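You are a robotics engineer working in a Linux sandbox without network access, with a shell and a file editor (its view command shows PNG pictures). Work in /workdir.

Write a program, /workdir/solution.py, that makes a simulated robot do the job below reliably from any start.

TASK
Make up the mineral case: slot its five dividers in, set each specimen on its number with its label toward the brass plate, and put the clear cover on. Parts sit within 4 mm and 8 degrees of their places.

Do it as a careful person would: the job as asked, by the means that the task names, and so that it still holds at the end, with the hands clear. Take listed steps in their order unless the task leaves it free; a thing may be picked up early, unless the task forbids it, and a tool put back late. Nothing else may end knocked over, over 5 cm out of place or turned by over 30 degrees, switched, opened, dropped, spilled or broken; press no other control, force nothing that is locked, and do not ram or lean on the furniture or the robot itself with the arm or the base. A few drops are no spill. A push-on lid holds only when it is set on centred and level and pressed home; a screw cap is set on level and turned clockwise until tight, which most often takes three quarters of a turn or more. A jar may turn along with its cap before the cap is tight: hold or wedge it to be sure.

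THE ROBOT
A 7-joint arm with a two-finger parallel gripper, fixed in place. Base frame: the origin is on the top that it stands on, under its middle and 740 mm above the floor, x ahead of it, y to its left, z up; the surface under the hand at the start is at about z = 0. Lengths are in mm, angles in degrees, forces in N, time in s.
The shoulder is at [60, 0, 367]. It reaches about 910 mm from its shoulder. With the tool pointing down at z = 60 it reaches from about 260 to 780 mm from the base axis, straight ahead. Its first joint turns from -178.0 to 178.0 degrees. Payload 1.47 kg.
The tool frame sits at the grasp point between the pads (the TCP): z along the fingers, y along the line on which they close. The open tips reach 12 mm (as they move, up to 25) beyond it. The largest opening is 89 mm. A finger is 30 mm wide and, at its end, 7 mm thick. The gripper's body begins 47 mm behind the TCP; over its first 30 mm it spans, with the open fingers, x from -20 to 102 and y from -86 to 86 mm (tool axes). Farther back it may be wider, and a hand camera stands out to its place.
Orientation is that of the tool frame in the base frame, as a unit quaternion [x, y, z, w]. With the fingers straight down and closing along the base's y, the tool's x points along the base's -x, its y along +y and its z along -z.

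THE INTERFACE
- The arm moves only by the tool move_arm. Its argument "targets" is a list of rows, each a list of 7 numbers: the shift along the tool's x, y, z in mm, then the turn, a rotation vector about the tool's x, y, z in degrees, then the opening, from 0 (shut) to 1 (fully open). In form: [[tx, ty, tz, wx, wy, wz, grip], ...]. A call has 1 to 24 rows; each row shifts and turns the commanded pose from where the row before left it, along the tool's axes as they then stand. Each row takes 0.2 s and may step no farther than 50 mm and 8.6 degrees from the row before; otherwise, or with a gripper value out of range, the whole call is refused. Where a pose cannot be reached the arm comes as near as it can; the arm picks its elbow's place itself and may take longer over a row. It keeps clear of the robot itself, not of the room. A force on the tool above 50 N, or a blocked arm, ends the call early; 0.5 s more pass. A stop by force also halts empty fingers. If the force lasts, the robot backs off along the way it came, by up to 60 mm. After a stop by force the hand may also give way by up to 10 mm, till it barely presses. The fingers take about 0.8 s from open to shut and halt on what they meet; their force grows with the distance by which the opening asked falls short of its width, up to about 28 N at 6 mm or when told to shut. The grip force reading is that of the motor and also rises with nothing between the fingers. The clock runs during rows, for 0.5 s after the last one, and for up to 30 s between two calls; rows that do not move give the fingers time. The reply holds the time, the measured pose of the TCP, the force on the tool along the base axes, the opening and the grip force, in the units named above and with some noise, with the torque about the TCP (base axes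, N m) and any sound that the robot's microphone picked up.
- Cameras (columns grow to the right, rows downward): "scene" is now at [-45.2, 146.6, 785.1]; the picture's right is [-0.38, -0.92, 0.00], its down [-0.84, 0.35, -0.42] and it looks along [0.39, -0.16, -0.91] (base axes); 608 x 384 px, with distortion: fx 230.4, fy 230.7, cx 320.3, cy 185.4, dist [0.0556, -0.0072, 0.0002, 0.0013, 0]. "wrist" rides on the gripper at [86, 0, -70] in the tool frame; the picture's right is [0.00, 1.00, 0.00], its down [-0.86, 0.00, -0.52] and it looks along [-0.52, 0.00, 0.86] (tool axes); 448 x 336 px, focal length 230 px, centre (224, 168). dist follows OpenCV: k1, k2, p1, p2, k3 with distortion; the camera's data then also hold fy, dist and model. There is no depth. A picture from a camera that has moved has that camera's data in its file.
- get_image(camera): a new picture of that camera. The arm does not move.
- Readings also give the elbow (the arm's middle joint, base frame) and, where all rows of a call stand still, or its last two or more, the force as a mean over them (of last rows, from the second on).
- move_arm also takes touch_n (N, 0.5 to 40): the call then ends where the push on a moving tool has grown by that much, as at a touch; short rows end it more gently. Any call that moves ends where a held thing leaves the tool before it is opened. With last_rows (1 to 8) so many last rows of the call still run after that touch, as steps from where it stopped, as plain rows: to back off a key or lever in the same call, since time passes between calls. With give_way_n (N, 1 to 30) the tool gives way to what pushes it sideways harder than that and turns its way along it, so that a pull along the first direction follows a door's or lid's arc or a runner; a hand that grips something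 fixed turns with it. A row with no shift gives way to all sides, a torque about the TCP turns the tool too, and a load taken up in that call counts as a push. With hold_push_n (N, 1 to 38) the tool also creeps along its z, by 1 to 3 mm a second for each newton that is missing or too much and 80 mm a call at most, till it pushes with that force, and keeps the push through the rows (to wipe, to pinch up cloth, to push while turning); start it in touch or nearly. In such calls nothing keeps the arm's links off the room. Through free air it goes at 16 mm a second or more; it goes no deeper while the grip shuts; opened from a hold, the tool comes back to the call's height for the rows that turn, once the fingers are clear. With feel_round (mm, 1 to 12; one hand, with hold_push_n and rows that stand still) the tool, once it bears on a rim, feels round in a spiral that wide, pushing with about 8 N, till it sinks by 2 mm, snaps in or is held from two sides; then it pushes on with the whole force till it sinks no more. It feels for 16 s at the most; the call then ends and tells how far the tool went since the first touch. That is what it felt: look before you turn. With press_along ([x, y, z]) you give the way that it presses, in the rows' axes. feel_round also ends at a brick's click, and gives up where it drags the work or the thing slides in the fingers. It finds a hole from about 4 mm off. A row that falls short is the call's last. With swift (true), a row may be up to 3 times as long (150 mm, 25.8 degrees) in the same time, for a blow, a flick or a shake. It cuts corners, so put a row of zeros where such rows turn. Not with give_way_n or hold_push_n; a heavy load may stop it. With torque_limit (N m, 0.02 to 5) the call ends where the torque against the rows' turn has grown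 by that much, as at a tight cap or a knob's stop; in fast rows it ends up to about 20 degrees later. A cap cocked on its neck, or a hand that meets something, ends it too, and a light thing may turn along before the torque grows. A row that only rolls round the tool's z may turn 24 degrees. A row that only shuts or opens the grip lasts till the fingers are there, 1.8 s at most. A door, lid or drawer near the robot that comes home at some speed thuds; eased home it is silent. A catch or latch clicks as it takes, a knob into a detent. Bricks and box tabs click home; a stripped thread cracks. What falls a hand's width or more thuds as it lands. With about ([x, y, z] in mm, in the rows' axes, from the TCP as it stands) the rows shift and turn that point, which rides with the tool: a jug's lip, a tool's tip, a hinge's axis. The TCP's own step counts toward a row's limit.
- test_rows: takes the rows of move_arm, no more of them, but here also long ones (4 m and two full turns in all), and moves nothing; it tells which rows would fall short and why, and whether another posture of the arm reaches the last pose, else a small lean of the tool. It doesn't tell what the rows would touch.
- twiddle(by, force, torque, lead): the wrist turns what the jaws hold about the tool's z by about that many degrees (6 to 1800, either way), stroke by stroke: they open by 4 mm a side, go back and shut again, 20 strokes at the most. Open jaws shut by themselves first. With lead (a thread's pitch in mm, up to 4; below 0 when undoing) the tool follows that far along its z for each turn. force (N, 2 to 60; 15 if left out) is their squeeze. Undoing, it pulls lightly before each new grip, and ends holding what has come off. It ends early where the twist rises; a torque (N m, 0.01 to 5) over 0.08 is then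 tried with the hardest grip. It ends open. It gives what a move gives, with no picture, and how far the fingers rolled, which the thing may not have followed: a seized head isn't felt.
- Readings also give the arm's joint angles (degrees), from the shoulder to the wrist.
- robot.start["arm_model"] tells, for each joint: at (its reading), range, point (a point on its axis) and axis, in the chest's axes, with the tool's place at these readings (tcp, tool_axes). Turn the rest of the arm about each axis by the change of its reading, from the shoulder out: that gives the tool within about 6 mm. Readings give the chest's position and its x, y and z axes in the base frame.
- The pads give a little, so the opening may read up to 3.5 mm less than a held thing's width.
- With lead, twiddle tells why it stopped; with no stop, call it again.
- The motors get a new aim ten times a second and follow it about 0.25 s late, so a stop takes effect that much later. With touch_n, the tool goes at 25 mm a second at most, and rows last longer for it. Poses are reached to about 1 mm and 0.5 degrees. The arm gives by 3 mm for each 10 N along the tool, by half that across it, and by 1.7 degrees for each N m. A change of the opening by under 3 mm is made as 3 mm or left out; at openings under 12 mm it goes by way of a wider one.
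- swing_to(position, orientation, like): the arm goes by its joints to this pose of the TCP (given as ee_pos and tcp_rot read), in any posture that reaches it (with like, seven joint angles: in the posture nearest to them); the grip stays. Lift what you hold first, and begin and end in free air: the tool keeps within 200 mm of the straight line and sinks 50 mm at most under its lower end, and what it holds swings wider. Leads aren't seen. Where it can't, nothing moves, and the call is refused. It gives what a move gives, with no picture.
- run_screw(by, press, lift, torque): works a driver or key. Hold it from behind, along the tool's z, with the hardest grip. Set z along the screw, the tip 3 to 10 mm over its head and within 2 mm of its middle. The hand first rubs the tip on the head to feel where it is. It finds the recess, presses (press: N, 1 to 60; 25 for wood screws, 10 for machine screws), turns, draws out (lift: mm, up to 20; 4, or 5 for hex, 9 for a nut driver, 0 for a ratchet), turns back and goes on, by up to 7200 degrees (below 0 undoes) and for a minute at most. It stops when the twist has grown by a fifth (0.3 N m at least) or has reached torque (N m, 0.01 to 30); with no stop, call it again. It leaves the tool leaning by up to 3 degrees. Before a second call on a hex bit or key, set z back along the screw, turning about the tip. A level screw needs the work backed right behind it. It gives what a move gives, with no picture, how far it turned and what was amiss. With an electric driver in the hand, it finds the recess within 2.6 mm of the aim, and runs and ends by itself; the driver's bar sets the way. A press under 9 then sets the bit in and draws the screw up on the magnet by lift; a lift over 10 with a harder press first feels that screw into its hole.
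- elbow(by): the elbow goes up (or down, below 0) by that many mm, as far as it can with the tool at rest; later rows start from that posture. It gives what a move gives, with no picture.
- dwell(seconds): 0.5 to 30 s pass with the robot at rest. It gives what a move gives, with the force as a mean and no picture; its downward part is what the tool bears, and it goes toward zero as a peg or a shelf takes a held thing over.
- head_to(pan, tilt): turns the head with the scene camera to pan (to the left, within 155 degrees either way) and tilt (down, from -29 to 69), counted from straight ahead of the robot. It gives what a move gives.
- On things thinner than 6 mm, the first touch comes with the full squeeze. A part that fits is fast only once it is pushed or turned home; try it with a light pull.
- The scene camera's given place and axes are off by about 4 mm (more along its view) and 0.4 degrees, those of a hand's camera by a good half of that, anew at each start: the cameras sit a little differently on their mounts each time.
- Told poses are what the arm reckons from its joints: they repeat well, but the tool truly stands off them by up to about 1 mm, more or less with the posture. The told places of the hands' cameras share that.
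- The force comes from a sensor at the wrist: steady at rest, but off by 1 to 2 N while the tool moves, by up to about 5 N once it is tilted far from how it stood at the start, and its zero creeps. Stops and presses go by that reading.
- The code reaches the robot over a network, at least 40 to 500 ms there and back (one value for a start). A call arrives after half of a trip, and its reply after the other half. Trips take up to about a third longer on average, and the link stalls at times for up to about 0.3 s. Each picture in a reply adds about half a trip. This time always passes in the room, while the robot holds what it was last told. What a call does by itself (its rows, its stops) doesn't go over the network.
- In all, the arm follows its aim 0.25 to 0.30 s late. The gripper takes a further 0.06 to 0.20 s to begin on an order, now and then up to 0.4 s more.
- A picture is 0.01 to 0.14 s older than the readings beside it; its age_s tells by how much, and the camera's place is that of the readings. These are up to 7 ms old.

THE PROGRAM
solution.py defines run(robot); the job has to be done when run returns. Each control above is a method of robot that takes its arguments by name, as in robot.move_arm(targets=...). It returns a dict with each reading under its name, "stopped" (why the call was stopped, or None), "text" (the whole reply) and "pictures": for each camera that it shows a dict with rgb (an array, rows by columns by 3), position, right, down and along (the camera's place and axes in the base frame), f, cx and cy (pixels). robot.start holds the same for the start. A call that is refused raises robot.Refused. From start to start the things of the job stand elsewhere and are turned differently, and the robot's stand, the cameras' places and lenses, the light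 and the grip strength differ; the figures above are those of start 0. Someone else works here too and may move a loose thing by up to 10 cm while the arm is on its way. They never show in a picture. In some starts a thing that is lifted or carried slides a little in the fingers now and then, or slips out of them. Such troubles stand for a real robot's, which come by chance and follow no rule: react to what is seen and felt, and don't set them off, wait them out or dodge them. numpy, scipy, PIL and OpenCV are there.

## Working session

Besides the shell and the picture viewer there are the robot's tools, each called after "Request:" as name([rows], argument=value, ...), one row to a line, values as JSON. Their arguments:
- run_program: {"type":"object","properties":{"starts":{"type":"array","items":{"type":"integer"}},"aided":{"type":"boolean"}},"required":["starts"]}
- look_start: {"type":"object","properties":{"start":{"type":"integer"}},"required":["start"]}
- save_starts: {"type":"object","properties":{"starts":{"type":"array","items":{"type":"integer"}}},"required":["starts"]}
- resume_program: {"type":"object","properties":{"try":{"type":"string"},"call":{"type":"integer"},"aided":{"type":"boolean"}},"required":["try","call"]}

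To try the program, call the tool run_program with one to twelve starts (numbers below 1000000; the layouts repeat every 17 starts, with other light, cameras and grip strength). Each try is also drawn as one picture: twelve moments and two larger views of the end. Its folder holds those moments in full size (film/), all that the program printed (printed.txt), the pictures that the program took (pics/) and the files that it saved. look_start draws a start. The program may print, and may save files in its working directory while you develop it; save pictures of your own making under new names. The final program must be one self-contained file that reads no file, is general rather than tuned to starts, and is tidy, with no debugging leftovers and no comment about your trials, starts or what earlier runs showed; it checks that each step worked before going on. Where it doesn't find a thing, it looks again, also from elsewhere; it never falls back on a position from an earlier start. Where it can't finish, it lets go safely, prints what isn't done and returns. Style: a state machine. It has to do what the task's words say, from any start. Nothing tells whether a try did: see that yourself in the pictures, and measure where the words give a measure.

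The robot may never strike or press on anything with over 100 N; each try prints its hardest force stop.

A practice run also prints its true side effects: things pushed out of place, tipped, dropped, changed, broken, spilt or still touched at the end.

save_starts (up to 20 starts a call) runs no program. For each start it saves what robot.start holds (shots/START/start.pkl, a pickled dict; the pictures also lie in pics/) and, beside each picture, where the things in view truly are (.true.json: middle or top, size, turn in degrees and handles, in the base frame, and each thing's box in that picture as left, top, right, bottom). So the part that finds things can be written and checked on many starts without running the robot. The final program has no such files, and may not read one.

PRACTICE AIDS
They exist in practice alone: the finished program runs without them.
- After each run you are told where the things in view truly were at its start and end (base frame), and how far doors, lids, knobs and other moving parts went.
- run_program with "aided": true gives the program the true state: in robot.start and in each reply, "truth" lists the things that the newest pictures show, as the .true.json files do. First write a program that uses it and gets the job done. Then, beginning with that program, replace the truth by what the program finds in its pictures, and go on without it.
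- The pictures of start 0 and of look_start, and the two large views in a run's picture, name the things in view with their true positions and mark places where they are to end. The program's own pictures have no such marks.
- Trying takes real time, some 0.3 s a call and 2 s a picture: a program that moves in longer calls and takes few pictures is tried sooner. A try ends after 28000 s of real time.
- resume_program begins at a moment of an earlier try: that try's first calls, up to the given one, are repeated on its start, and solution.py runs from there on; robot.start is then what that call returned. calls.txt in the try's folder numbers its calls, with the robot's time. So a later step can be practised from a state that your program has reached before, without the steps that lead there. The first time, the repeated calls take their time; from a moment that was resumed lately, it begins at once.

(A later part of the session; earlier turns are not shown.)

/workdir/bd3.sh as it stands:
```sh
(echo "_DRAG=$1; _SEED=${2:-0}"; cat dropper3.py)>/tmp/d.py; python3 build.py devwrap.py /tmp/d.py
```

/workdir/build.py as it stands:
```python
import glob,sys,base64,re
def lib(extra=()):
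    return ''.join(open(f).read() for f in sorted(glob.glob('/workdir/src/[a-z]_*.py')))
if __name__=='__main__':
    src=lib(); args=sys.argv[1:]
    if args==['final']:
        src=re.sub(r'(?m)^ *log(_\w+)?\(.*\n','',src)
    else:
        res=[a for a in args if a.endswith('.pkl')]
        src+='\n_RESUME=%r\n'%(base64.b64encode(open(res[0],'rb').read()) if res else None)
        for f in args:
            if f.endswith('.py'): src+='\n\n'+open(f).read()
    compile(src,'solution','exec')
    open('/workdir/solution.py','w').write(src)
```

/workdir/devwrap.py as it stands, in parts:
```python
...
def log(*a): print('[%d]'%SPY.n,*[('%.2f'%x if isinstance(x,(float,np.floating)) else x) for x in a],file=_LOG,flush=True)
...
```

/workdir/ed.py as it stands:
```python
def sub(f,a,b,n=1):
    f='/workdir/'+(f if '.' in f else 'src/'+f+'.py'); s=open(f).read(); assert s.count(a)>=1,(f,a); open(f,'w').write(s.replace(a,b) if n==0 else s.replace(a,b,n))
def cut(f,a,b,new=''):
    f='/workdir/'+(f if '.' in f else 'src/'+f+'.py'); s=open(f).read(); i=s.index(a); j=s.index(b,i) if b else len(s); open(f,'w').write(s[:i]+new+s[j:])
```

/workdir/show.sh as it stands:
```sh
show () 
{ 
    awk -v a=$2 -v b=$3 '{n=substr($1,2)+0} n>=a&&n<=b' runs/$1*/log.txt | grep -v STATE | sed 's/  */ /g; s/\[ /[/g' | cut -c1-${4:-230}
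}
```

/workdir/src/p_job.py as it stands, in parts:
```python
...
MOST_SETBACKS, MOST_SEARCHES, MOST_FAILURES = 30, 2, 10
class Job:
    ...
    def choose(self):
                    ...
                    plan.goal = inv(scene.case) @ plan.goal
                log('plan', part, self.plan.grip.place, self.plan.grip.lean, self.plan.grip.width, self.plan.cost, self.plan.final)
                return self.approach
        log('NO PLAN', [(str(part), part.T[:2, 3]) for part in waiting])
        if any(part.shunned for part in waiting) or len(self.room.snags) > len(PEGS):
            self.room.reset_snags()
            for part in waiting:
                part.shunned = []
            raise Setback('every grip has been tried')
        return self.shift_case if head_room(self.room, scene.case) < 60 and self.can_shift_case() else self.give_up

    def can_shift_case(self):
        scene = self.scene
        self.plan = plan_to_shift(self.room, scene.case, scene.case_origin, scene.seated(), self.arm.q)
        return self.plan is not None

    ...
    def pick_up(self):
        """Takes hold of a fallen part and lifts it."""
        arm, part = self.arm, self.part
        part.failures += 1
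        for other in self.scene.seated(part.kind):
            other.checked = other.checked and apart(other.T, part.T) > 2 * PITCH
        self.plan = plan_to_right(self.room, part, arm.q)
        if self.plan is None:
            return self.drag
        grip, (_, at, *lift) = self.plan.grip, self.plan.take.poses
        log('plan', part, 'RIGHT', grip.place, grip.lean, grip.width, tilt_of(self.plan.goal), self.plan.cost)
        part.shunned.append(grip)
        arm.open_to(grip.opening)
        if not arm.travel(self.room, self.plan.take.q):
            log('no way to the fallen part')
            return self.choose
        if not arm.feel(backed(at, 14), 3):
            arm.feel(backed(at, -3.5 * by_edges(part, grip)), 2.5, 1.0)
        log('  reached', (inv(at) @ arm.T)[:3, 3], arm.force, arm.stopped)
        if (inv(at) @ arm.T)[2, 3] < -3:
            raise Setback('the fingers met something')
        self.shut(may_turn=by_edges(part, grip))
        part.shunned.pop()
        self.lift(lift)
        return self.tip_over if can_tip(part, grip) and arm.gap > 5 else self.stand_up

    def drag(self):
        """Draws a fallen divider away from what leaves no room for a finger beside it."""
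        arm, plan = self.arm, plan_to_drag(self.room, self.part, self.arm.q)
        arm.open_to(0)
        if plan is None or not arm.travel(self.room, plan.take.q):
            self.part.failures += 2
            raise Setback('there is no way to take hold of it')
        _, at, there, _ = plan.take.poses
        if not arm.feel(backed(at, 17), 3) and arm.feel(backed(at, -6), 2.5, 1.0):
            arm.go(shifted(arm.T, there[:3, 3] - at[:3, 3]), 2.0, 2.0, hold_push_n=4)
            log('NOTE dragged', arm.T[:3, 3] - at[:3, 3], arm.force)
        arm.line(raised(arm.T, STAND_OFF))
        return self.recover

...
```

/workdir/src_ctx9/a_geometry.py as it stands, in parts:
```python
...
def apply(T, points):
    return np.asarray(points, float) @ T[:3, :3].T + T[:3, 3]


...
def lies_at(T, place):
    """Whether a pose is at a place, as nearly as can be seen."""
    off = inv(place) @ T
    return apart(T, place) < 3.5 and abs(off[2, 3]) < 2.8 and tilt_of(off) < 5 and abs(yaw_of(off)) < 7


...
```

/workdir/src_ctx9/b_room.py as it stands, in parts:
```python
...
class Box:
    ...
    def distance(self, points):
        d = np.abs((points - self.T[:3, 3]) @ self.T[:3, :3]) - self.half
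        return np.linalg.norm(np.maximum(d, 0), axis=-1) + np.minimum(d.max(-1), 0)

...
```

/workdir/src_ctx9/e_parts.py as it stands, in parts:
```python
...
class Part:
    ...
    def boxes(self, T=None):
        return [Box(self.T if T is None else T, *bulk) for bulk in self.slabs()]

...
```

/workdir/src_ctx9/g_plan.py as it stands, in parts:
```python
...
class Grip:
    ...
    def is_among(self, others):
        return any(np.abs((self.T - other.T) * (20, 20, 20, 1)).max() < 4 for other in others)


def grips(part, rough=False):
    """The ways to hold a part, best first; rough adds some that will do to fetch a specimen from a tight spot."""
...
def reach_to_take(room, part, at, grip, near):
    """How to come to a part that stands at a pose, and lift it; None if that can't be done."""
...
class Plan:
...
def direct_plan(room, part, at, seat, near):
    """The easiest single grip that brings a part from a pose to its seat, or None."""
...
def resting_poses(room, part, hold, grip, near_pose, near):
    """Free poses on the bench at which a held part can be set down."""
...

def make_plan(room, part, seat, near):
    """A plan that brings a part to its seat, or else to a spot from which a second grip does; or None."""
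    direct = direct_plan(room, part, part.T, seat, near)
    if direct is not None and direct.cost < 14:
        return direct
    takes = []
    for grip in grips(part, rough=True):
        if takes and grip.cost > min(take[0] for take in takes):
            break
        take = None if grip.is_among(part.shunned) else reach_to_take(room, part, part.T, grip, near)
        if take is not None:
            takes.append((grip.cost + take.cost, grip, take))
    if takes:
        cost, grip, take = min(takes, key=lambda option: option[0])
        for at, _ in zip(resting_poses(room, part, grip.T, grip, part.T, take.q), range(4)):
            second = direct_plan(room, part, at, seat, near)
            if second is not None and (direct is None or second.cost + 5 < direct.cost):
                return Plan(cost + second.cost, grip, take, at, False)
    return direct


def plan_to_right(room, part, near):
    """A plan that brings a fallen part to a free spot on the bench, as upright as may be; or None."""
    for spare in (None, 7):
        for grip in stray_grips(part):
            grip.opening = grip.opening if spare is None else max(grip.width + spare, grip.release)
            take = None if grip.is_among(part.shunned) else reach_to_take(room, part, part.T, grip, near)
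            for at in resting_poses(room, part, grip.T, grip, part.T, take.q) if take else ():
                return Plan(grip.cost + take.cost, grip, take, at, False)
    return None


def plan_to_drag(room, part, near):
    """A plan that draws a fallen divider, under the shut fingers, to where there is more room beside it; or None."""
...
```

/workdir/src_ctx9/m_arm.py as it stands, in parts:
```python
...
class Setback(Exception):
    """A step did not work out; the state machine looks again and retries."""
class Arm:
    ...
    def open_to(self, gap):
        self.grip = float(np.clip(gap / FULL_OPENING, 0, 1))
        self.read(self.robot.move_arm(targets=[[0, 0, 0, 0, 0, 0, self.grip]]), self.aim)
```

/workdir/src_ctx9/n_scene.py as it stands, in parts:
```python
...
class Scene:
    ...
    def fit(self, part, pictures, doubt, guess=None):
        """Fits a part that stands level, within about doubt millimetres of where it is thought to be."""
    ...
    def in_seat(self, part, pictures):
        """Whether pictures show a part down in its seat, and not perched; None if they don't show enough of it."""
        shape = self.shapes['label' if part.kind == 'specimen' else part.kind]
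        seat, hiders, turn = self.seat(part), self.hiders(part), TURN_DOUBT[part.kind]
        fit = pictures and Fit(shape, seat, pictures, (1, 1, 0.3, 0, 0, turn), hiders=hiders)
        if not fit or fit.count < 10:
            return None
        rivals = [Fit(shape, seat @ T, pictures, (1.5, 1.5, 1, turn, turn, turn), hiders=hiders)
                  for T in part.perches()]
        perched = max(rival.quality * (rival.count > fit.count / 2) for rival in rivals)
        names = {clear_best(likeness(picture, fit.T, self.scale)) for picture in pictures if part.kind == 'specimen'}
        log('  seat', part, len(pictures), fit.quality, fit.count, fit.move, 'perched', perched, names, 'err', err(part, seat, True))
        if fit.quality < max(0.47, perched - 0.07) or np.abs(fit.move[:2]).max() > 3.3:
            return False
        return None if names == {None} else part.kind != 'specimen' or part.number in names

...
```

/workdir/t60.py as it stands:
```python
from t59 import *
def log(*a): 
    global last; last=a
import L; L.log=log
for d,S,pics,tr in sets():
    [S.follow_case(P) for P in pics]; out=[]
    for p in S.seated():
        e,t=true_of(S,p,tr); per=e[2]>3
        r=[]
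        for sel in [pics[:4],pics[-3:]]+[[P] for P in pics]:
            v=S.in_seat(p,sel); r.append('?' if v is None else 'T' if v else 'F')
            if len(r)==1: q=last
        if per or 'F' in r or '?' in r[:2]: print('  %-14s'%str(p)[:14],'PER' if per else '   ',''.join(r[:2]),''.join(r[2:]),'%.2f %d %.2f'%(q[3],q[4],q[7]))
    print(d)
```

```bash
cd /workdir && cat > e_.py <<'EOF'
from ed import *
cut('g_plan','def make_plan(','def plan_to_right(','''def plans_aside(room, part, near):
    """Plans that bring a part to free spots on the bench."""
    takes = []
    for grip in grips(part, rough=True):
        if takes and grip.cost > min(take[0] for take in takes):
            break
        take = None if grip.is_among(part.shunned) else reach_to_take(room, part, part.T, grip, near)
        if take is not None:
            takes.append((grip.cost + take.cost, grip, take))
    if takes:
        cost, grip, take = min(takes, key=lambda option: option[0])
        for _, at in zip(range(4), resting_poses(room, part, grip.T, grip, part.T, take.q)):
            yield Plan(cost, grip, take, at, False)


def make_plan(room, part, seat, near):
    """A plan that brings a part to its seat, or else to a spot from which a second grip does; or None."""
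    direct = direct_plan(room, part, part.T, seat, near)
    if direct is not None and direct.cost < 14:
        return direct
    for first in plans_aside(room, part, near):
        second = direct_plan(room, part, first.goal, seat, near)
        if second is not None and (direct is None or second.cost + 5 < direct.cost):
            return first
    return direct


''')
sub('p_job',"""            raise Setback('every grip has been tried')
        return self.shift_case""","""            raise Setback('every grip has been tried')
        if any(self.can_make_room(part) for part in waiting):
            return self.approach
        return self.shift_case""")
sub('p_job',"""    def can_shift_case(self):
""","""    def can_make_room(self, part):
        \"\"\"Chooses the nearest loose part that stands close to this one, with a plan to set it aside.\"\"\"
        outline = apply(part.T, part.outline())
        gaps = {other: other.boxes()[0].distance(outline).min() for other in self.scene.parts
                if other is not part and not (other.seated or other.fallen) and other.failures < MOST_FAILURES / 2}
        for other in sorted(gaps, key=gaps.get):
            for plan in plans_aside(self.room, other, self.arm.q) if gaps[other] < 45 else ():
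                self.part, self.plan = other, plan
                other.failures += 2
                log('NOTE make room', other, gaps[other])
                return True
        return False

    def can_shift_case(self):
""")
sub('p_job',"""        arm, plan = self.arm, plan_to_drag(self.room, self.part, self.arm.q)
        arm.open_to(0)
""","""        arm, plan = self.arm, plan_to_drag(self.room, self.part, self.arm.q)
        arm.open_to(0)
""")
sub('p_job',"""        if self.plan is None:
            return self.drag
""","""        if self.plan is None:
            return self.approach if self.can_make_room(part) else self.drag
""")
EOF
python3 e_.py && cat src/e_parts.py | sed -n 1,165p
```

```text
# ---------------------------------------------------------------- the parts (each frame lies under the part's middle)

PITCH, FLOOR, WALL_TOP = 48.0, 6.0, 19.0
WELL, WALLS, PLINTH = (-118.3, -46.4, 118.3, 46.4), (-127.8, -55.8, 127.8, 55.8), (-136.2, -76.2, 136.2, 64.2)
WALL_CHAMFER, BRASS_PLATE = 2.8, (-50.0, -73.8, 50.0, -61.6)
DIGITS = np.array([(-96.08, 22.56), (-48.27, 23.16), (0.73, 23.81), (48.84, 23.38), (95.40, 23.98),
                   (-96.72, -24.09), (-47.92, -20.81), (-0.40, -23.91), (47.85, -23.55), (96.55, -24.51)])
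DIVIDER_HEIGHT, DIVIDER_HALF = 18.0, 1.5
HALF_LENGTH = {'short': 49.7, 'long': 121.7}
NOTCHES = {'short': ((0,), 14), 'long': ((-72, -24, 24, 72), 4)}    # their places along a divider, and a height in them
BASE_HALF, BASE_HEIGHT, BASE_SIDE, CRYSTAL_Y = 21.0, 12.0, 11.0, 5.0
LABEL, LABEL_Y = (-20.0, -20.0, 20.0, -10.0), -15.0
COVER, COVER_TOP, KNOB_RADIUS, KNOB_TOP = (-131.5, -59.5, 131.5, 59.5), 43.5, 10.7, 66.0
RIM = {'short': 13.0, 'long': 18.0, 'specimen': 18.0, 'cover': 13.0}    # heights over its seat at which a part may catch

# Each mineral's name, the colour of its crystal against the label's paper (log of red/green, green/blue and
# brightness) and the ink on its label in three bands from left to right.
MINERALS = (
    ('talc', (-0.03, 0.03, -0.1), '13686410000374137522574585443246545530'
     '00385111111485115866852583101385000100' '14695111124697432699522584111267434530'),
    ('gypsum', (0.06, 0.12, -0.1), '13321002333202321321123332233322333320'
     '02552036325425843764555565662567988961' '02442013433234344555545543442345633641'),
    ('calcite', (0.33, 0.5, -0.3), '02331002333231133443223332331231243320'
     '02473048312268874951277123771671495320' '13442014544226632542235553454564464320'),
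    ('fluorite', (0.19, -0.55, -0.5), '01221121123332333223332312222122123210'
     '36861386468326747985379967656365266420' '02431244445324435545554555434444333320'),
    ('apatite', (-0.79, 0.0, -0.6), '03441023113332112422422411321331244331'
     '15564016887478565788724833831761496420' '15531012673266564477446755644664465431'),
    ('feldspar', (0.26, 0.03, -0.2), '01221121123333333343233333222322332221'
     '27762386479657845877977879877998797851' '02321244455555645777667767765564455531'),
    ('quartz', (0.04, 0.03, -0.5), '01200001478312332121122221221121122220'
     '04731037636879458588885887951473267420' '24783126757667237438952786874685446851'),
    ('topaz', (0.11, 0.74, -0.35), '14555200026412565553463113532365675431'
     '26666200038526831277796575786851256310' '15665201468755765664586575368521356851'),
    ('corundum', (0.77, -0.16, -0.8), '01100111111111111111111122211121111110'
     '37841543474467777755788887458846899983' '13310233222323333323444344443422343231'),
    ('diamond', (-0.08, 0.03, -1.0), '02211210122212221122222212211212222210'
     '03646562264577668758988884377868874650' '12312331144433335434434434433422343310'),
)

# Each crystal's height, the height up to which its sides stand upright, and the ways to pinch it:
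# the turn of the closing line from the specimen's y, the width there, and how much less steady that grip is.
CRYSTALS = (
    (37, 20, ((0, 23.5, 0.5), (90, 26, 0.5))),
    (37, 26, ((0, 14.5, 0),)),
    (34, 26, ((0, 20.5, 0),)),
    (34, 26, ((0, 22, 0), (90, 22, 0))),
    (37, 26, ((90, 21, 0), (30, 21, 0.3), (150, 21, 0.3))),
    (37, 26, ((0, 19, 0), (90, 24, 0))),
    (39, 23, ((90, 18, 0), (30, 18, 0.3), (150, 18, 0.3))),
    (38, 23, ((0, 17.5, 0), (90, 22, 2))),
    (36, 23, ((90, 21.5, 0), (30, 21.5, 0.3), (150, 21.5, 0.3))),
    (34, 19, ((0, 23, 0.5), (90, 28, 0.5))),
)


def slab(outline, bottom, top):
    return (*outline[:2], bottom), (*outline[2:], top)


def wall_slabs(inset=0.0):
    (x0, y0, x1, y1), (left, front, right, back) = WALLS, WELL
    walls = np.array([(x0, y0, x1, front), (x0, back, x1, y1), (x0, y0, left, y1), (right, y0, x1, y1)])
    return [slab(wall, FLOOR, WALL_TOP - 2 * inset) for wall in walls + inset * np.array([1, 1, -1, -1])]


def make_shapes(scale):
    """The edge models of all kinds of part."""
    h, behind = BASE_HALF, LABEL[3] + 1
    label = patch_edges(oblong(*LABEL), BASE_HEIGHT, BRIGHTER)
    base = prism_edges([(-h, -h), (h, -h), (h, behind), (h, h), (-h, h), (-h, behind)], 0, BASE_SIDE, DARKER, BRIGHTER)
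    clear_of_label = [edge for edge in base if min(edge[0][2], edge[1][2]) == 0 or max(edge[0][1], edge[1][1]) > behind]
    shapes = {'specimen': Shape(clear_of_label + label, [slab((-10, -4, 10, 14), BASE_HEIGHT, 34)], 6, scale, 0.05)}
    shapes['label'] = Shape(label, shapes['specimen'].solids, 5, scale)
    t, top = DIVIDER_HALF + 0.08, DIVIDER_HEIGHT - 0.2
    for kind, half in HALF_LENGTH.items():
        edges = prism_edges(oblong(-half, -t, half, t), 0, top, EITHER, BRIGHTER)
        if kind == 'short':
            edges += patch_edges(oblong(-2.6, -t, 2.6, t), top, DARKER)[1::2]
        shapes[kind] = Shape(edges, (), 9, scale)
    knob_rim = prism_edges(circle(KNOB_RADIUS), COVER_TOP, KNOB_TOP, EITHER, EITHER)[::3]
    shapes['cover'] = Shape(patch_edges(oblong(*COVER), COVER_TOP, EITHER) + knob_rim, (), 14, scale, contrast=0.025)
    shapes['case'] = case_shape(scale)
    return shapes


def case_shape(scale, digits=(), dividers=(), veiled=False):
    """The case's edge model, with outlines of digits on its floor and the tops of the dividers that are in."""
    edges = prism_edges(oblong(*PLINTH), 0, FLOOR - 0.5, EITHER, UNSEEN)
    edges += prism_edges(oblong(*WELL)[::-1], FLOOR, WALL_TOP - WALL_CHAMFER, DARKER, UNSEEN)
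    edges += patch_edges(oblong(*BRASS_PLATE), FLOOR + 0.4, EITHER)
    for outline in digits:
        edges += patch_edges(outline, FLOOR, DARKER)
    solids = wall_slabs(1.2)
    for part in dividers:
        x, y, _ = apply(seat_in_case(part.kind, part.number, 1.0), corners(*part.slabs()[0])).T
        outline = x.min(), y.min(), x.max(), y.max()
        edges += patch_edges(oblong(*outline), FLOOR + DIVIDER_HEIGHT, BRIGHTER)[part.kind == 'short'::2]
        solids.append(slab(outline, FLOOR, FLOOR + DIVIDER_HEIGHT))
    return Shape(edges, solids, 9, scale, contrast=0.03 if veiled else 0.07)


class Part:
    """A loose part: where it stands, where it belongs (its seat's number) and how far it has got."""

    def __init__(self, kind, T):
        self.kind, self.T = kind, T
        self.number = 0 if kind in ('long', 'cover') else None
        self.pictures = []      # close views of it where it stands now
        self.seated = False
        self.checked = False    # whether it has been seen in its seat from several sides
        self.fallen = False     # whether it lies otherwise than upright on the bench or in its seat
        self.failures = 0
        self.shunned = []       # grips that have not worked

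    def __str__(self):
        if self.kind == 'specimen':
            return 'a specimen' if self.number is None else f'specimen {self.number + 1} ({MINERALS[self.number][0]})'
        return 'the cover' if self.kind == 'cover' else f'a {self.kind} divider'

    def slabs(self):
        """The part's bulk as boxes (low, high) in its own frame; the first is the one that it stands on."""
        if self.kind == 'specimen':
            top = 39 if self.number is None else CRYSTALS[self.number][0]
            return [slab((-BASE_HALF, -BASE_HALF, BASE_HALF, BASE_HALF), 0, BASE_HEIGHT),
                    slab((-13.5, CRYSTAL_Y - 11, 13.5, CRYSTAL_Y + 11), BASE_HEIGHT, top)]
        if self.kind == 'cover':
            return [slab(COVER, 0, COVER_TOP), slab((-11, -11, 11, 11), COVER_TOP, KNOB_TOP)]
        half = HALF_LENGTH[self.kind]
        return [slab((-half, -DIVIDER_HALF, half, DIVIDER_HALF), 0, DIVIDER_HEIGHT)]

    def boxes(self, T=None):
        return [Box(self.T if T is None else T, *bulk) for bulk in self.slabs()]

    def outline(self):
        """Points all round the part, in its own frame."""
        rims = [[(x, y, z) for x, y in oblong(*low[:2], *high[:2])]
                for low, high in self.slabs() for z in np.linspace(low[2], high[2], 2 + (high[2] - low[2] > 30))]
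        sides = [side for rim in rims for side in sides_of(np.array(rim))]
        return np.vstack([np.linspace(a, b, int(np.linalg.norm(b - a) / 15) + 1, endpoint=False) for a, b in sides])

    def lowest(self, T):
        return apply(T, self.outline())[:, 2].min()

    def perches(self):
        """Poses against its seat in which the part may rest on the rim of that: level, or with one side down."""
        rim = RIM[self.kind]
        poses = [upright(0, 0, rim - 2)]
        for outward in rot(2, np.arange(0, 360, 90))[:, :, 0]:
            half = np.abs(outward) @ self.slabs()[0][1]
            if half > rim:
                tilt = Rotation.from_rotvec(np.arcsin(rim / 2 / half) * np.cross(UP, outward)).as_matrix()
                poses.append(pose(tilt, (half - 5) * outward) @ pose(p=-half * outward))
        return poses


def seat_in_case(kind, number, scale):
    """Where a part belongs, in the case's frame."""
    if kind == 'short':
        return upright((number - 1.5) * PITCH * scale, 0, FLOOR, 90)
    if kind == 'specimen':
        return upright((number % 5 - 2) * PITCH * scale, (0.5 - number // 5) * PITCH * scale, FLOOR)
    return upright(0, 0, FLOOR)
```

```bash
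cd /workdir && cat > e_.py <<'EOF'
from ed import *
sub('p_job',"""            return self.approach if self.can_make_room(part) else self.drag
""","""            return self.drag
""")
sub('p_job',"""        arm, plan = self.arm, plan_to_drag(self.room, self.part, self.arm.q)
        arm.open_to(0)
""","""        arm, plan = self.arm, plan_to_drag(self.room, self.part, self.arm.q)
        if plan is None and self.can_make_room(self.part):
            return self.approach
        arm.open_to(0)
""")
EOF
python3 e_.py && python3 build.py devwrap.py runs/042_start14/state0263.pkl && grep -n "^263\|^262\|^264" runs/042_start14/calls.txt | head
```

```text
262:262 410.6 s swing_to
263:263 410.7 s get_image
264:264 414.8 s move_arm
```

Request:
resume_program(try="042_start14", call=263, aided=true)

```text
start 14: the program ran to its end; ended at 1143 s after 509 calls; force stops 0; side effects: none; picture: runs/043_start14/film.png
truly, at the start (base frame, mm): mineral case middle [211.0, -139.0, 8.0], turned -122.0 degrees; short divider middle [349.0, -11.0, 7.0], turned -23.0 degrees; short divider middle [342.0, -244.0, 7.0], turned -37.0 degrees; short divider middle [356.0, -203.0, 7.0], turned -7.0 degrees; short divider middle [311.0, -300.0, 7.0], turned -27.0 degrees; long divider middle [277.0, -213.0, 7.0], turned -120.0 degrees; talc specimen middle [92.0, -389.0, 17.0], turned 12.0 degrees; gypsum specimen middle [584.0, 180.0, 17.0], turned -128.0 degrees; calcite specimen middle [-106.0, -389.0, 15.0], turned -95.0 degrees; fluorite specimen middle [356.0, 217.0, 15.0], turned -59.0 degrees; apatite specimen middle [450.0, 51.0, 17.0], turned 112.0 degrees; feldspar specimen middle [248.0, -381.0, 17.0], turned 101.0 degrees; quartz specimen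 middle [289.0, 75.0, 18.0], turned -129.0 degrees; topaz specimen middle [598.0, 4.0, 17.0], turned 4.0 degrees; corundum specimen middle [426.0, -123.0, 16.0], turned -131.0 degrees; diamond specimen middle [454.0, 195.0, 15.0], turned -57.0 degrees
truly, at the end (base frame, mm): mineral case middle [210.0, -139.0, 8.0], turned -122.0 degrees; short divider middle [177.0, -203.0, 13.0], turned -32.0 degrees; short divider middle [254.0, -81.0, 13.0], turned -32.0 degrees; short divider middle [203.0, -162.0, 13.0], turned -32.0 degrees; short divider middle [228.0, -121.0, 13.0], turned -32.0 degrees; long divider middle [215.0, -142.0, 13.0], turned 58.0 degrees; talc specimen middle [287.0, -74.0, 23.0], turned -122.0 degrees; gypsum specimen middle [263.0, -114.0, 23.0], turned -122.0 degrees; calcite specimen middle [236.0, -155.0, 21.0], turned -122.0 degrees; fluorite specimen middle [209.0, -194.0, 21.0], turned -123.0 degrees; apatite specimen middle [185.0, -235.0, 23.0], turned -122.0 degrees; feldspar specimen middle [247.0, -48.0, 23.0], turned -123.0 degrees; quartz specimen middle [222.0, -89.0, 24.0], turned -122.0 degrees; topaz specimen middle [196.0, -129.0, 23.0], turned -122.0 degrees; corundum specimen middle [170.0, -170.0, 22.0], turned -122.0 degrees; diamond specimen middle [145.0, -210.0, 21.0], turned -121.0 degrees
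Setback with a short divider: stopped in row 6: the held thing left the tool; the commanded pose is now the measured one
Setback with a long divider: stopped in row 6: the held thing left the tool; the commanded pose is now the measured one
Setback with specimen 8 (topaz): it is not between the fingers
Setback with specimen 2 (gypsum): stopped in row 6: the held thing left the tool; the commanded pose is now the measured one
Setback: specimen 2 (gypsum) is not in its seat
The case is made up.
```

```bash
cd /workdir && python3 rv2.py 043; echo; grep -E "make room| seat |SETBACK|NOT IN" runs/043_start14/log.txt | sed 's/  */ /g; s/\[ /[/g; s/np.int64//g' | cut -c1-170
```

```text
== runs/043_start14 <0 NO PLAN [('a short divid> !29 left tool! [46 short 1.17 t0] !93 left tool! [111 long 1.06 t0] !168 it is not between the fingers! [185 8 1.31 t1] !329 left tool! [348 2 1.27 t1] <384 NOT IN SEAT specimen 2 (> !384 specimen 2 (gypsum) is not in! [400 2 1.05 t28] grip(0,l10,w14,r0) [428 2 1.32 t3] <509 DONE ['the cover unseen'>
[0] NOTE make room a long divider 4.09
[29] SETBACK stopped in row 6: the held thing left the tool; the commanded pose is now the measured one [255.2 -235.5 87.8]
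[40] seat a short divider 4 0.16 137 [-0.6 -1.5 -0.1 0. -0. 0.3] perched 0.22 set() err [26.5 40.6 0.9 -0.2 0. 0. ]
[75] seat a short divider 1 0.72 28 [-0.7 -0.1 0.1 0. 0. -0.1] perched 0.64 set() err [1.9 -0.6 0.9 -0.2 0. 0. ]
[83] seat a short divider 4 0.68 95 [0.4 0.3 -0.6 -0. 0. 0.1] perched 0.46 set() err [-0.1 -0.8 0.9 -0.1 0. 0. ]
[83] seat a short divider 4 0.69 120 [0.9 0.6 -0.5 0. 0. -0.4] perched 0.48 set() err [-0.5 -0. 0.9 -0.1 0. 0. ]
[83] seat a short divider 4 0.71 123 [0.5 0.5 -0.5 0. 0. -0.3] perched 0.72 set() err [0. -0.3 0.9 -0.1 0. 0. ]
[83] seat a short divider 4 0.70 106 [-0. 0.6 -0.5 0. 0. -0.2] perched 0.70 set() err [0.5 -0.6 0.9 -0.1 0. 0. ]
[93] SETBACK stopped in row 6: the held thing left the tool; the commanded pose is now the measured one [197.1 360.5 89. ]
[135] seat a long divider 1 0.83 51 [-0.6 0.3 0.1 -0. -0. -0. ] perched 0.84 set() err [0.2 -0.5 0.9 -0.1 0. 0. ]
[143] seat a long divider 4 0.74 264 [-0.9 0.3 -0.4 0. -0. -0.1] perched 0.70 set() err [0.1 -0.3 0.9 -0.2 0. 0. ]
[162] seat specimen 9 (corundum) 1 0.94 20 [-0.1 0.2 0. -0. -0. -0.2] perched 0.90 {8} err [-0.8 -0.3 0.9 -0.1 0. 0. ]
[168] SETBACK it is not between the fingers [598.9 12.8 42.2]
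[206] seat specimen 8 (topaz) 1 0.94 20 [-0.2 0.1 0.1 -0. -0. -0.3] perched 0.90 {7} err [-0.1 0. 0.9 -0.2 0. 0. ]
[225] seat specimen 10 (diamond) 1 0.93 20 [-0.5 0.8 0.1 -0. -0. 1.3] perched 0.94 {9} err [-0.6 -0.7 0.9 -1.2 0. 0. ]
[244] seat specimen 7 (quartz) 1 0.89 12 [0.1 1. 0. -0. -0. 0.1] perched 0.81 {None} err [0.1 0. 0.4 -0.2 0. 0. ]
[263] seat specimen 4 (fluorite) 1 0.81 12 [-0.2 -1.4 0.3 -0. -0. -0.5] perched 0.67 {None} err [1.9 -1.9 0.9 0.7 0. 0. ]
[282] seat specimen 3 (calcite) 1 0.94 18 [-0.1 0.8 -0. -0. 0. 0.2] perched 0.79 {2} err [-0.6 0.2 0.9 -0.2 0. 0. ]
[301] seat specimen 6 (feldspar) 1 0.60 12 [-0.7 0.4 0.1 -0. -0. -1.1] perched 0.65 {None} err [0.3 -0.4 0.4 0.8 0. 0. ]
[320] seat specimen 5 (apatite) 1 0.87 20 [-1. 0. -0. -0. -0. 0.2] perched 0.81 {4} err [0.2 -1.4 0.4 -0.3 0. 0. ]
[329] SETBACK stopped in row 6: the held thing left the tool; the commanded pose is now the measured one [586.4 176.5 92.3]
[378] seat specimen 9 (corundum) 4 0.87 55 [-0.8 0.3 -0.1 -0. -0. 0.1] perched 0.70 {8, None} err [-1.5 -0.5 0.9 -0.2 0. 0. ]
[378] seat specimen 5 (apatite) 4 0.91 40 [-0.9 -0.2 -0.1 -0. 0. 0.2] perched 0.68 {None, 4} err [-0.4 -1.8 0.4 -0.2 0. 0. ]
[378] seat specimen 10 (diamond) 4 0.85 54 [-0.6 0.4 -0.1 -0. 0. 0.7] perched 0.62 {None, 9} err [-1.1 -1.2 0.9 -1.2 0. 0. ]
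[378] seat specimen 4 (fluorite) 4 0.83 51 [-0.7 -1.1 0.1 -0. -0. -0.6] perched 0.71 {None, 3} err [0.2 -2.2 0.9 0.8 0. 0. ]
[378] seat specimen 7 (quartz) 4 0.91 49 [-0.5 0.9 -0.3 -0. 0. -0.1] perched 0.73 {None, 6} err [-1.3 -0.2 0.4 -0.2 0. 0. ]
[378] seat specimen 6 (feldspar) 4 0.89 34 [-1.4 0.5 -0.1 -0. 0. -1.1] perched 0.71 {None, 5} err [-0.7 -0.5 0.4 0.8 0. 0. ]
[378] seat specimen 3 (calcite) 4 0.86 60 [0.2 0.8 -0.3 0. 0. 0.2] perched 0.70 {None, 2} err [-1.2 -0.5 0.9 -0.2 0. 0. ]
[378] seat specimen 8 (topaz) 4 0.87 50 [-0.7 0.2 -0.2 -0. -0. -0.4] perched 0.63 {None, 7} err [-0.9 -0.9 0.9 -0.2 0. 0. ]
[378] seat specimen 2 (gypsum) 4 0.50 53 [3.6 0.5 -0.4 0. 0. 2.4] perched 0.92 {None} err [-0.6 -0.8 -6.6 -0.2 0. 29. ]
[384] seat specimen 2 (gypsum) 3 0.49 36 [1.6 -0.5 0.1 -0. -0. -2.5] perched 0.85 {None} err [-0.1 -0.3 -6.6 -0.2 0. 29. ]
[384] NOT IN SEAT specimen 2 (gypsum)
[384] SETBACK specimen 2 (gypsum) is not in its seat [261.8 -162.3 102.1]
[394] seat specimen 2 (gypsum) 4 0.44 56 [0.8 -0.3 0. -0. -0. -1.8] perched 0.88 {None} err [-0.3 -0.3 -6.6 -0.2 0. 29. ]
[450] seat specimen 2 (gypsum) 1 0.85 12 [0.4 0.8 -0. -0. 0. -0.1] perched 0.80 {None} err [-0.7 -0.4 0.4 -0.3 0. 0. ]
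[470] seat specimen 1 (talc) 1 0.83 16 [-1. 0. 0. -0. -0. 0.3] perched 0.85 {None} err [1.5 0.7 0.4 -0.2 0. 0. ]
[478] seat specimen 4 (fluorite) 4 0.87 57 [0.2 -1. 0.4 -0. 0. -0.5] perched 0.63 {None, 3} err [1.1 -1.3 0.9 0.7 0. 0. ]
[478] seat specimen 7 (quartz) 4 0.88 52 [0.3 1.1 0.2 -0. 0. -0.1] perched 0.63 {None, 6} err [-0.2 0.7 0.4 -0.3 0. 0. ]
[478] seat specimen 6 (feldspar) 4 0.87 47 [-0.8 0.5 0. -0. -0. -1.1] perched 0.61 {None, 5} err [0.5 0.3 0.4 0.7 0. 0. ]
[478] seat specimen 1 (talc) 4 0.85 29 [0.2 0.3 0.2 -0. -0. 0.1] perched 0.62 {None, 0} err [1.2 0.6 0.4 -0.3 0. 0. ]
[478] seat specimen 3 (calcite) 4 0.87 58 [0.6 0.9 0.2 -0. -0. 0. ] perched 0.64 {None, 2} err [-0.2 1.4 0.9 -0.3 0. 0. ]
[478] seat specimen 8 (topaz) 4 0.88 51 [0.2 0.3 0.2 -0. -0. -0.2] perched 0.69 {None, 7} err [0.1 0. 0.9 -0.3 0. 0. ]
[478] seat specimen 2 (gypsum) 4 0.86 54 [-0.2 1. 0.1 -0. -0. -0.5] perched 0.61 {None, 1} err [-0.5 -0. 0.4 -0.3 0. 0. ]
[499] seat the cover 1 0.83 48 [0.2 -0.5 -0. 0. 0. 0. ] perched 0.76 set() err None
[507] seat the cover 4 0.69 205 [-0.3 -0.5 -0.1 -0. -0. -0. ] perched 0.72 set() err None
```

```bash
cd /workdir && . ./show.sh; show 043 348 378 200 | grep -v "seat spec"; sed -n 355,372p runs/043_start14/trace.txt | cut -c1-220; grep -n "def lies_at" -A6 src/*.py
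```

```text
[348] NOTE stray specimen 2 (gypsum) 1.27 (array([581. , 177.3, -0.8]), 1, array([0.6, 0.5, 0.7, -0.3, 1.4, 0. ]))
[351] plan specimen 2 (gypsum) (0, 5.0) 20 14.50 4.50 True
[354] standoff 0.50 39 [0.7 -0.5 0. 0. 0. -1. ] err [-0.1 -0. 0.4 -0.8 0. 0. ]
[357] between 0.50 18 [-1.4 0.9 -0. -0. -0. 2.2] err [1.5 0.5 0.4 1.4 0. 0. ]
[358] closed 14.50 14.50 [0.4 1.4 -0.2]
[359] on table 0.47 20 [-1.3 -0.5 -0. 0. 0. 1.8] turned 0.49 [0.3 -1.4 -0. -3. -3.6 -5.4] err [1.3 0.3 0.4 2. 0. 0. ] or [-0.9 0. 0.8 -5.2 4.6 0. ]
[361] hold 0.64 20 [0.3 -0.1 0.1 -0.1 -1.7 -0.5] slid 0.72 20 [-1. 0. 1.4 -0.4 -4.6 -0.7] gap 14.50 err [1.3 0.4 -0. 1.9 0.7 1. ] then [0.9 0.2 0.2 1.4 2.3 1. ] or [1.5 0.8 1.6 1.3 5.1 1. ]
[363] hold 0.36 20 [0.4 -0.5 0.1 0. -0.8 -0.8] slid 0.56 23 [-2. -0.8 -3.9 -0.7 8.6 -0.4] gap 14.50 err [0.5 0.3 -0.6 1.5 1.7 2. ] then [-0.1 0.2 -0.5 0.6 0.9 2. ] or [1.6 3.5 -4.5 1. 10.3 2. ]
[363] SLID [-2. -0.8 -3.9 -0.7 8.6 -0.4] [1.6 3.5 -4.5 1. 10.3 2. ]
[363] case 0.74 139 [-0.2 -0.5 -0.1 0. -0. 0. ] far 0.74 [-0.2 -0.5 -0.1 0. -0. 0. ] err [-0.2 0.3 0.3 -0.3]
[367] down [0, 0] [-0.2 0.9 9.7] [0.5 1.1 2.3] 14.50
[370] case 0.75 139 [0. 0.4 -0.2 0. -0. 0. ] far 0.75 [0. 0.5 -0.1 0. -0. 0. ] err [0.2 0.1 0.2 -0.2]
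[378] case 0.74 232 [0.5 -0.6 -0.4 0. -0. -0. ] far 0.74 [0.5 -0.6 -0.4 0. -0. -0. ] err [-0.6 -0. -0. -0.2]
[378] case 0.62 244 [-0.5 0.4 -0.3 0. -0. -0. ] far 0.62 [-0.5 0.4 -0.3 0. -0. -0. ] err [-0. 0.1 0.1 -0.2]
[378] case 0.66 246 [0.4 0.2 -0.1 0. -0. 0. ] far 0.66 [0.4 0.2 -0.1 0. -0. 0. ] err [-0.1 -0.3 0.3 -0.2]
[378] case 0.75 181 [0.4 -0.3 -0.1 0. -0. 0. ] far 0.75 [0.5 -0.3 -0.1 0. -0. 0. ] err [-0.6 -0.5 0.3 -0.2]
355 move_arm 900.2 [577.9, 168.4, 52.1] q [-2, 39, 19, 123, 17, 4, -57] F [0.5, 0.9, -0.3] [-0.12, 0.05, 0.0] gap 28.1 0.1  
356 move_arm 901.3 [581.7, 171.2, 42.1] q [-1, 42, 18, 121, 16, 3, -57] F [0.5, 1.1, -0.3] [-0.15, 0.07, -0.01] gap 28.1 0.0  
357 get_image taken
358 move_arm 902.6 [581.8, 171.2, 42.3] q [-2, 42, 19, 121, 16, 4, -58] F [0.4, 1.4, -0.2] [-0.15, 0.06, -0.01] gap 14.5 27.3  
359 get_image taken
360 move_arm 904.5 [581.8, 170.6, 100.0] q [-1, 32, 18, 124, 16, 11, -55] F [0.5, 1.2, -1.0] [-0.16, 0.06, -0.02] gap 14.5 27.8  
361 get_image taken
362 swing_to 907.3 [264.2, -121.3, 100.2] q [-51, -4, 11, 168, 52, 29, -146] F [0.6, 0.9, -1.1] [-0.11, 0.06, 0.0] gap 14.5 27.7  
363 get_image taken
364 move_arm 908.7 [264.9, -120.9, 99.8] q [-53, -7, 24, 172, 49, 19, -133] F [0.5, 1.1, -0.6] [-0.16, 0.07, -0.01] gap 14.5 27.4  
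365 move_arm 910.5 [265.2, -120.9, 75.7] q [-51, 3, 24, 170, 58, 12, -141] F [0.3, 1.0, -0.6] [-0.15, 0.05, -0.01] gap 14.5 28.2  
366 move_arm 913.2 [266.0, -120.0, 67.8] q [-51, 6, 25, 168, 63, 10, -145] F [0.5, 1.2, -0.5] [-0.19, 0.07, 0.0] gap 14.5 28.0  
367 move_arm 914.8 [266.0, -120.3, 62.9] q [-51, 8, 25, 167, 65, 8, -147] F [0.5, 1.1, 2.3] [-0.16, 0.12, -0.01] gap 14.5 28.1 stopped in row 5: the force on the tool changed by as much as was asked; the commanded pos 
368 move_arm 915.8 [265.5, -120.4, 62.9] q [-52, 8, 26, 167, 67, 9, -150] F [0.4, 0.9, -0.4] [-0.13, 0.05, 0.0] gap 20.5 0.0  
369 move_arm 916.8 [264.6, -120.1, 100.1] q [-52, -7, 23, 172, 49, 19, -132] F [0.6, 0.9, 0.0] [-0.15, 0.09, 0.0] gap 20.5 0.1  
370 get_image taken
371 swing_to 918.5 [215.6, -190.0, 148.1] q [-66, -5, 6, 155, 16, 52, -162] F [0.8, 1.2, -0.9] [-0.13, 0.12, 0.06] gap 20.5 0.0  
372 get_image taken
src/a_geometry.py:99:def lies_at(T, place):
src/a_geometry.py-100-    """Whether a pose is at a place, as nearly as can be seen."""
src/a_geometry.py-101-    off = inv(place) @ T
src/a_geometry.py-102-    return apart(T, place) < 3.5 and abs(off[2, 3]) < 2.8 and tilt_of(off) < 5 and abs(yaw_of(off)) < 7
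src/a_geometry.py-103-
src/a_geometry.py-104-
src/a_geometry.py-105-def wrap(angle, period=360):
```

```bash
cd /workdir && cat > e_.py <<'EOF'
from ed import *
sub('n_scene',"""        perched = max(rival.quality * (rival.count > fit.count / 2) for rival in rivals)
""","""        perched = max(rival.quality * (rival.count > fit.count / 2 and not lies_at(rival.T, seat)) for rival in rivals)
""")
EOF
python3 e_.py && python3 lint.py | head -5; timeout 500 python3 t60.py 2>&1 | tail -12; bash bd3.sh 0.05 2
```

```text
unused top ['_time']
attrs never read []
unused in own_edges {'T'}
undefined top x
undefined top y
  a short divide     TT TTTTTF 0.50 96 0.48
  a short divide     TT FTTTTT 0.68 91 0.41
runs/039_start15
runs/039_start6
  specimen 5 (ap PER FF ?FFFFF 0.44 46 0.90
  specimen 4 (fl PER FF ??FF?? 0.52 58 0.93
  specimen 10 (d PER FF ??FFF? 0.36 51 0.85
  specimen 3 (ca PER FF FFFFF? 0.49 62 0.78
  specimen 1 (ta PER FF ?FFFFF 0.51 52 0.87
  a short divide     TT TTFTTT 0.64 112 0.56
  specimen 2 (gy PER FF ?FFFFF 0.32 58 0.82
runs/039_start6
```

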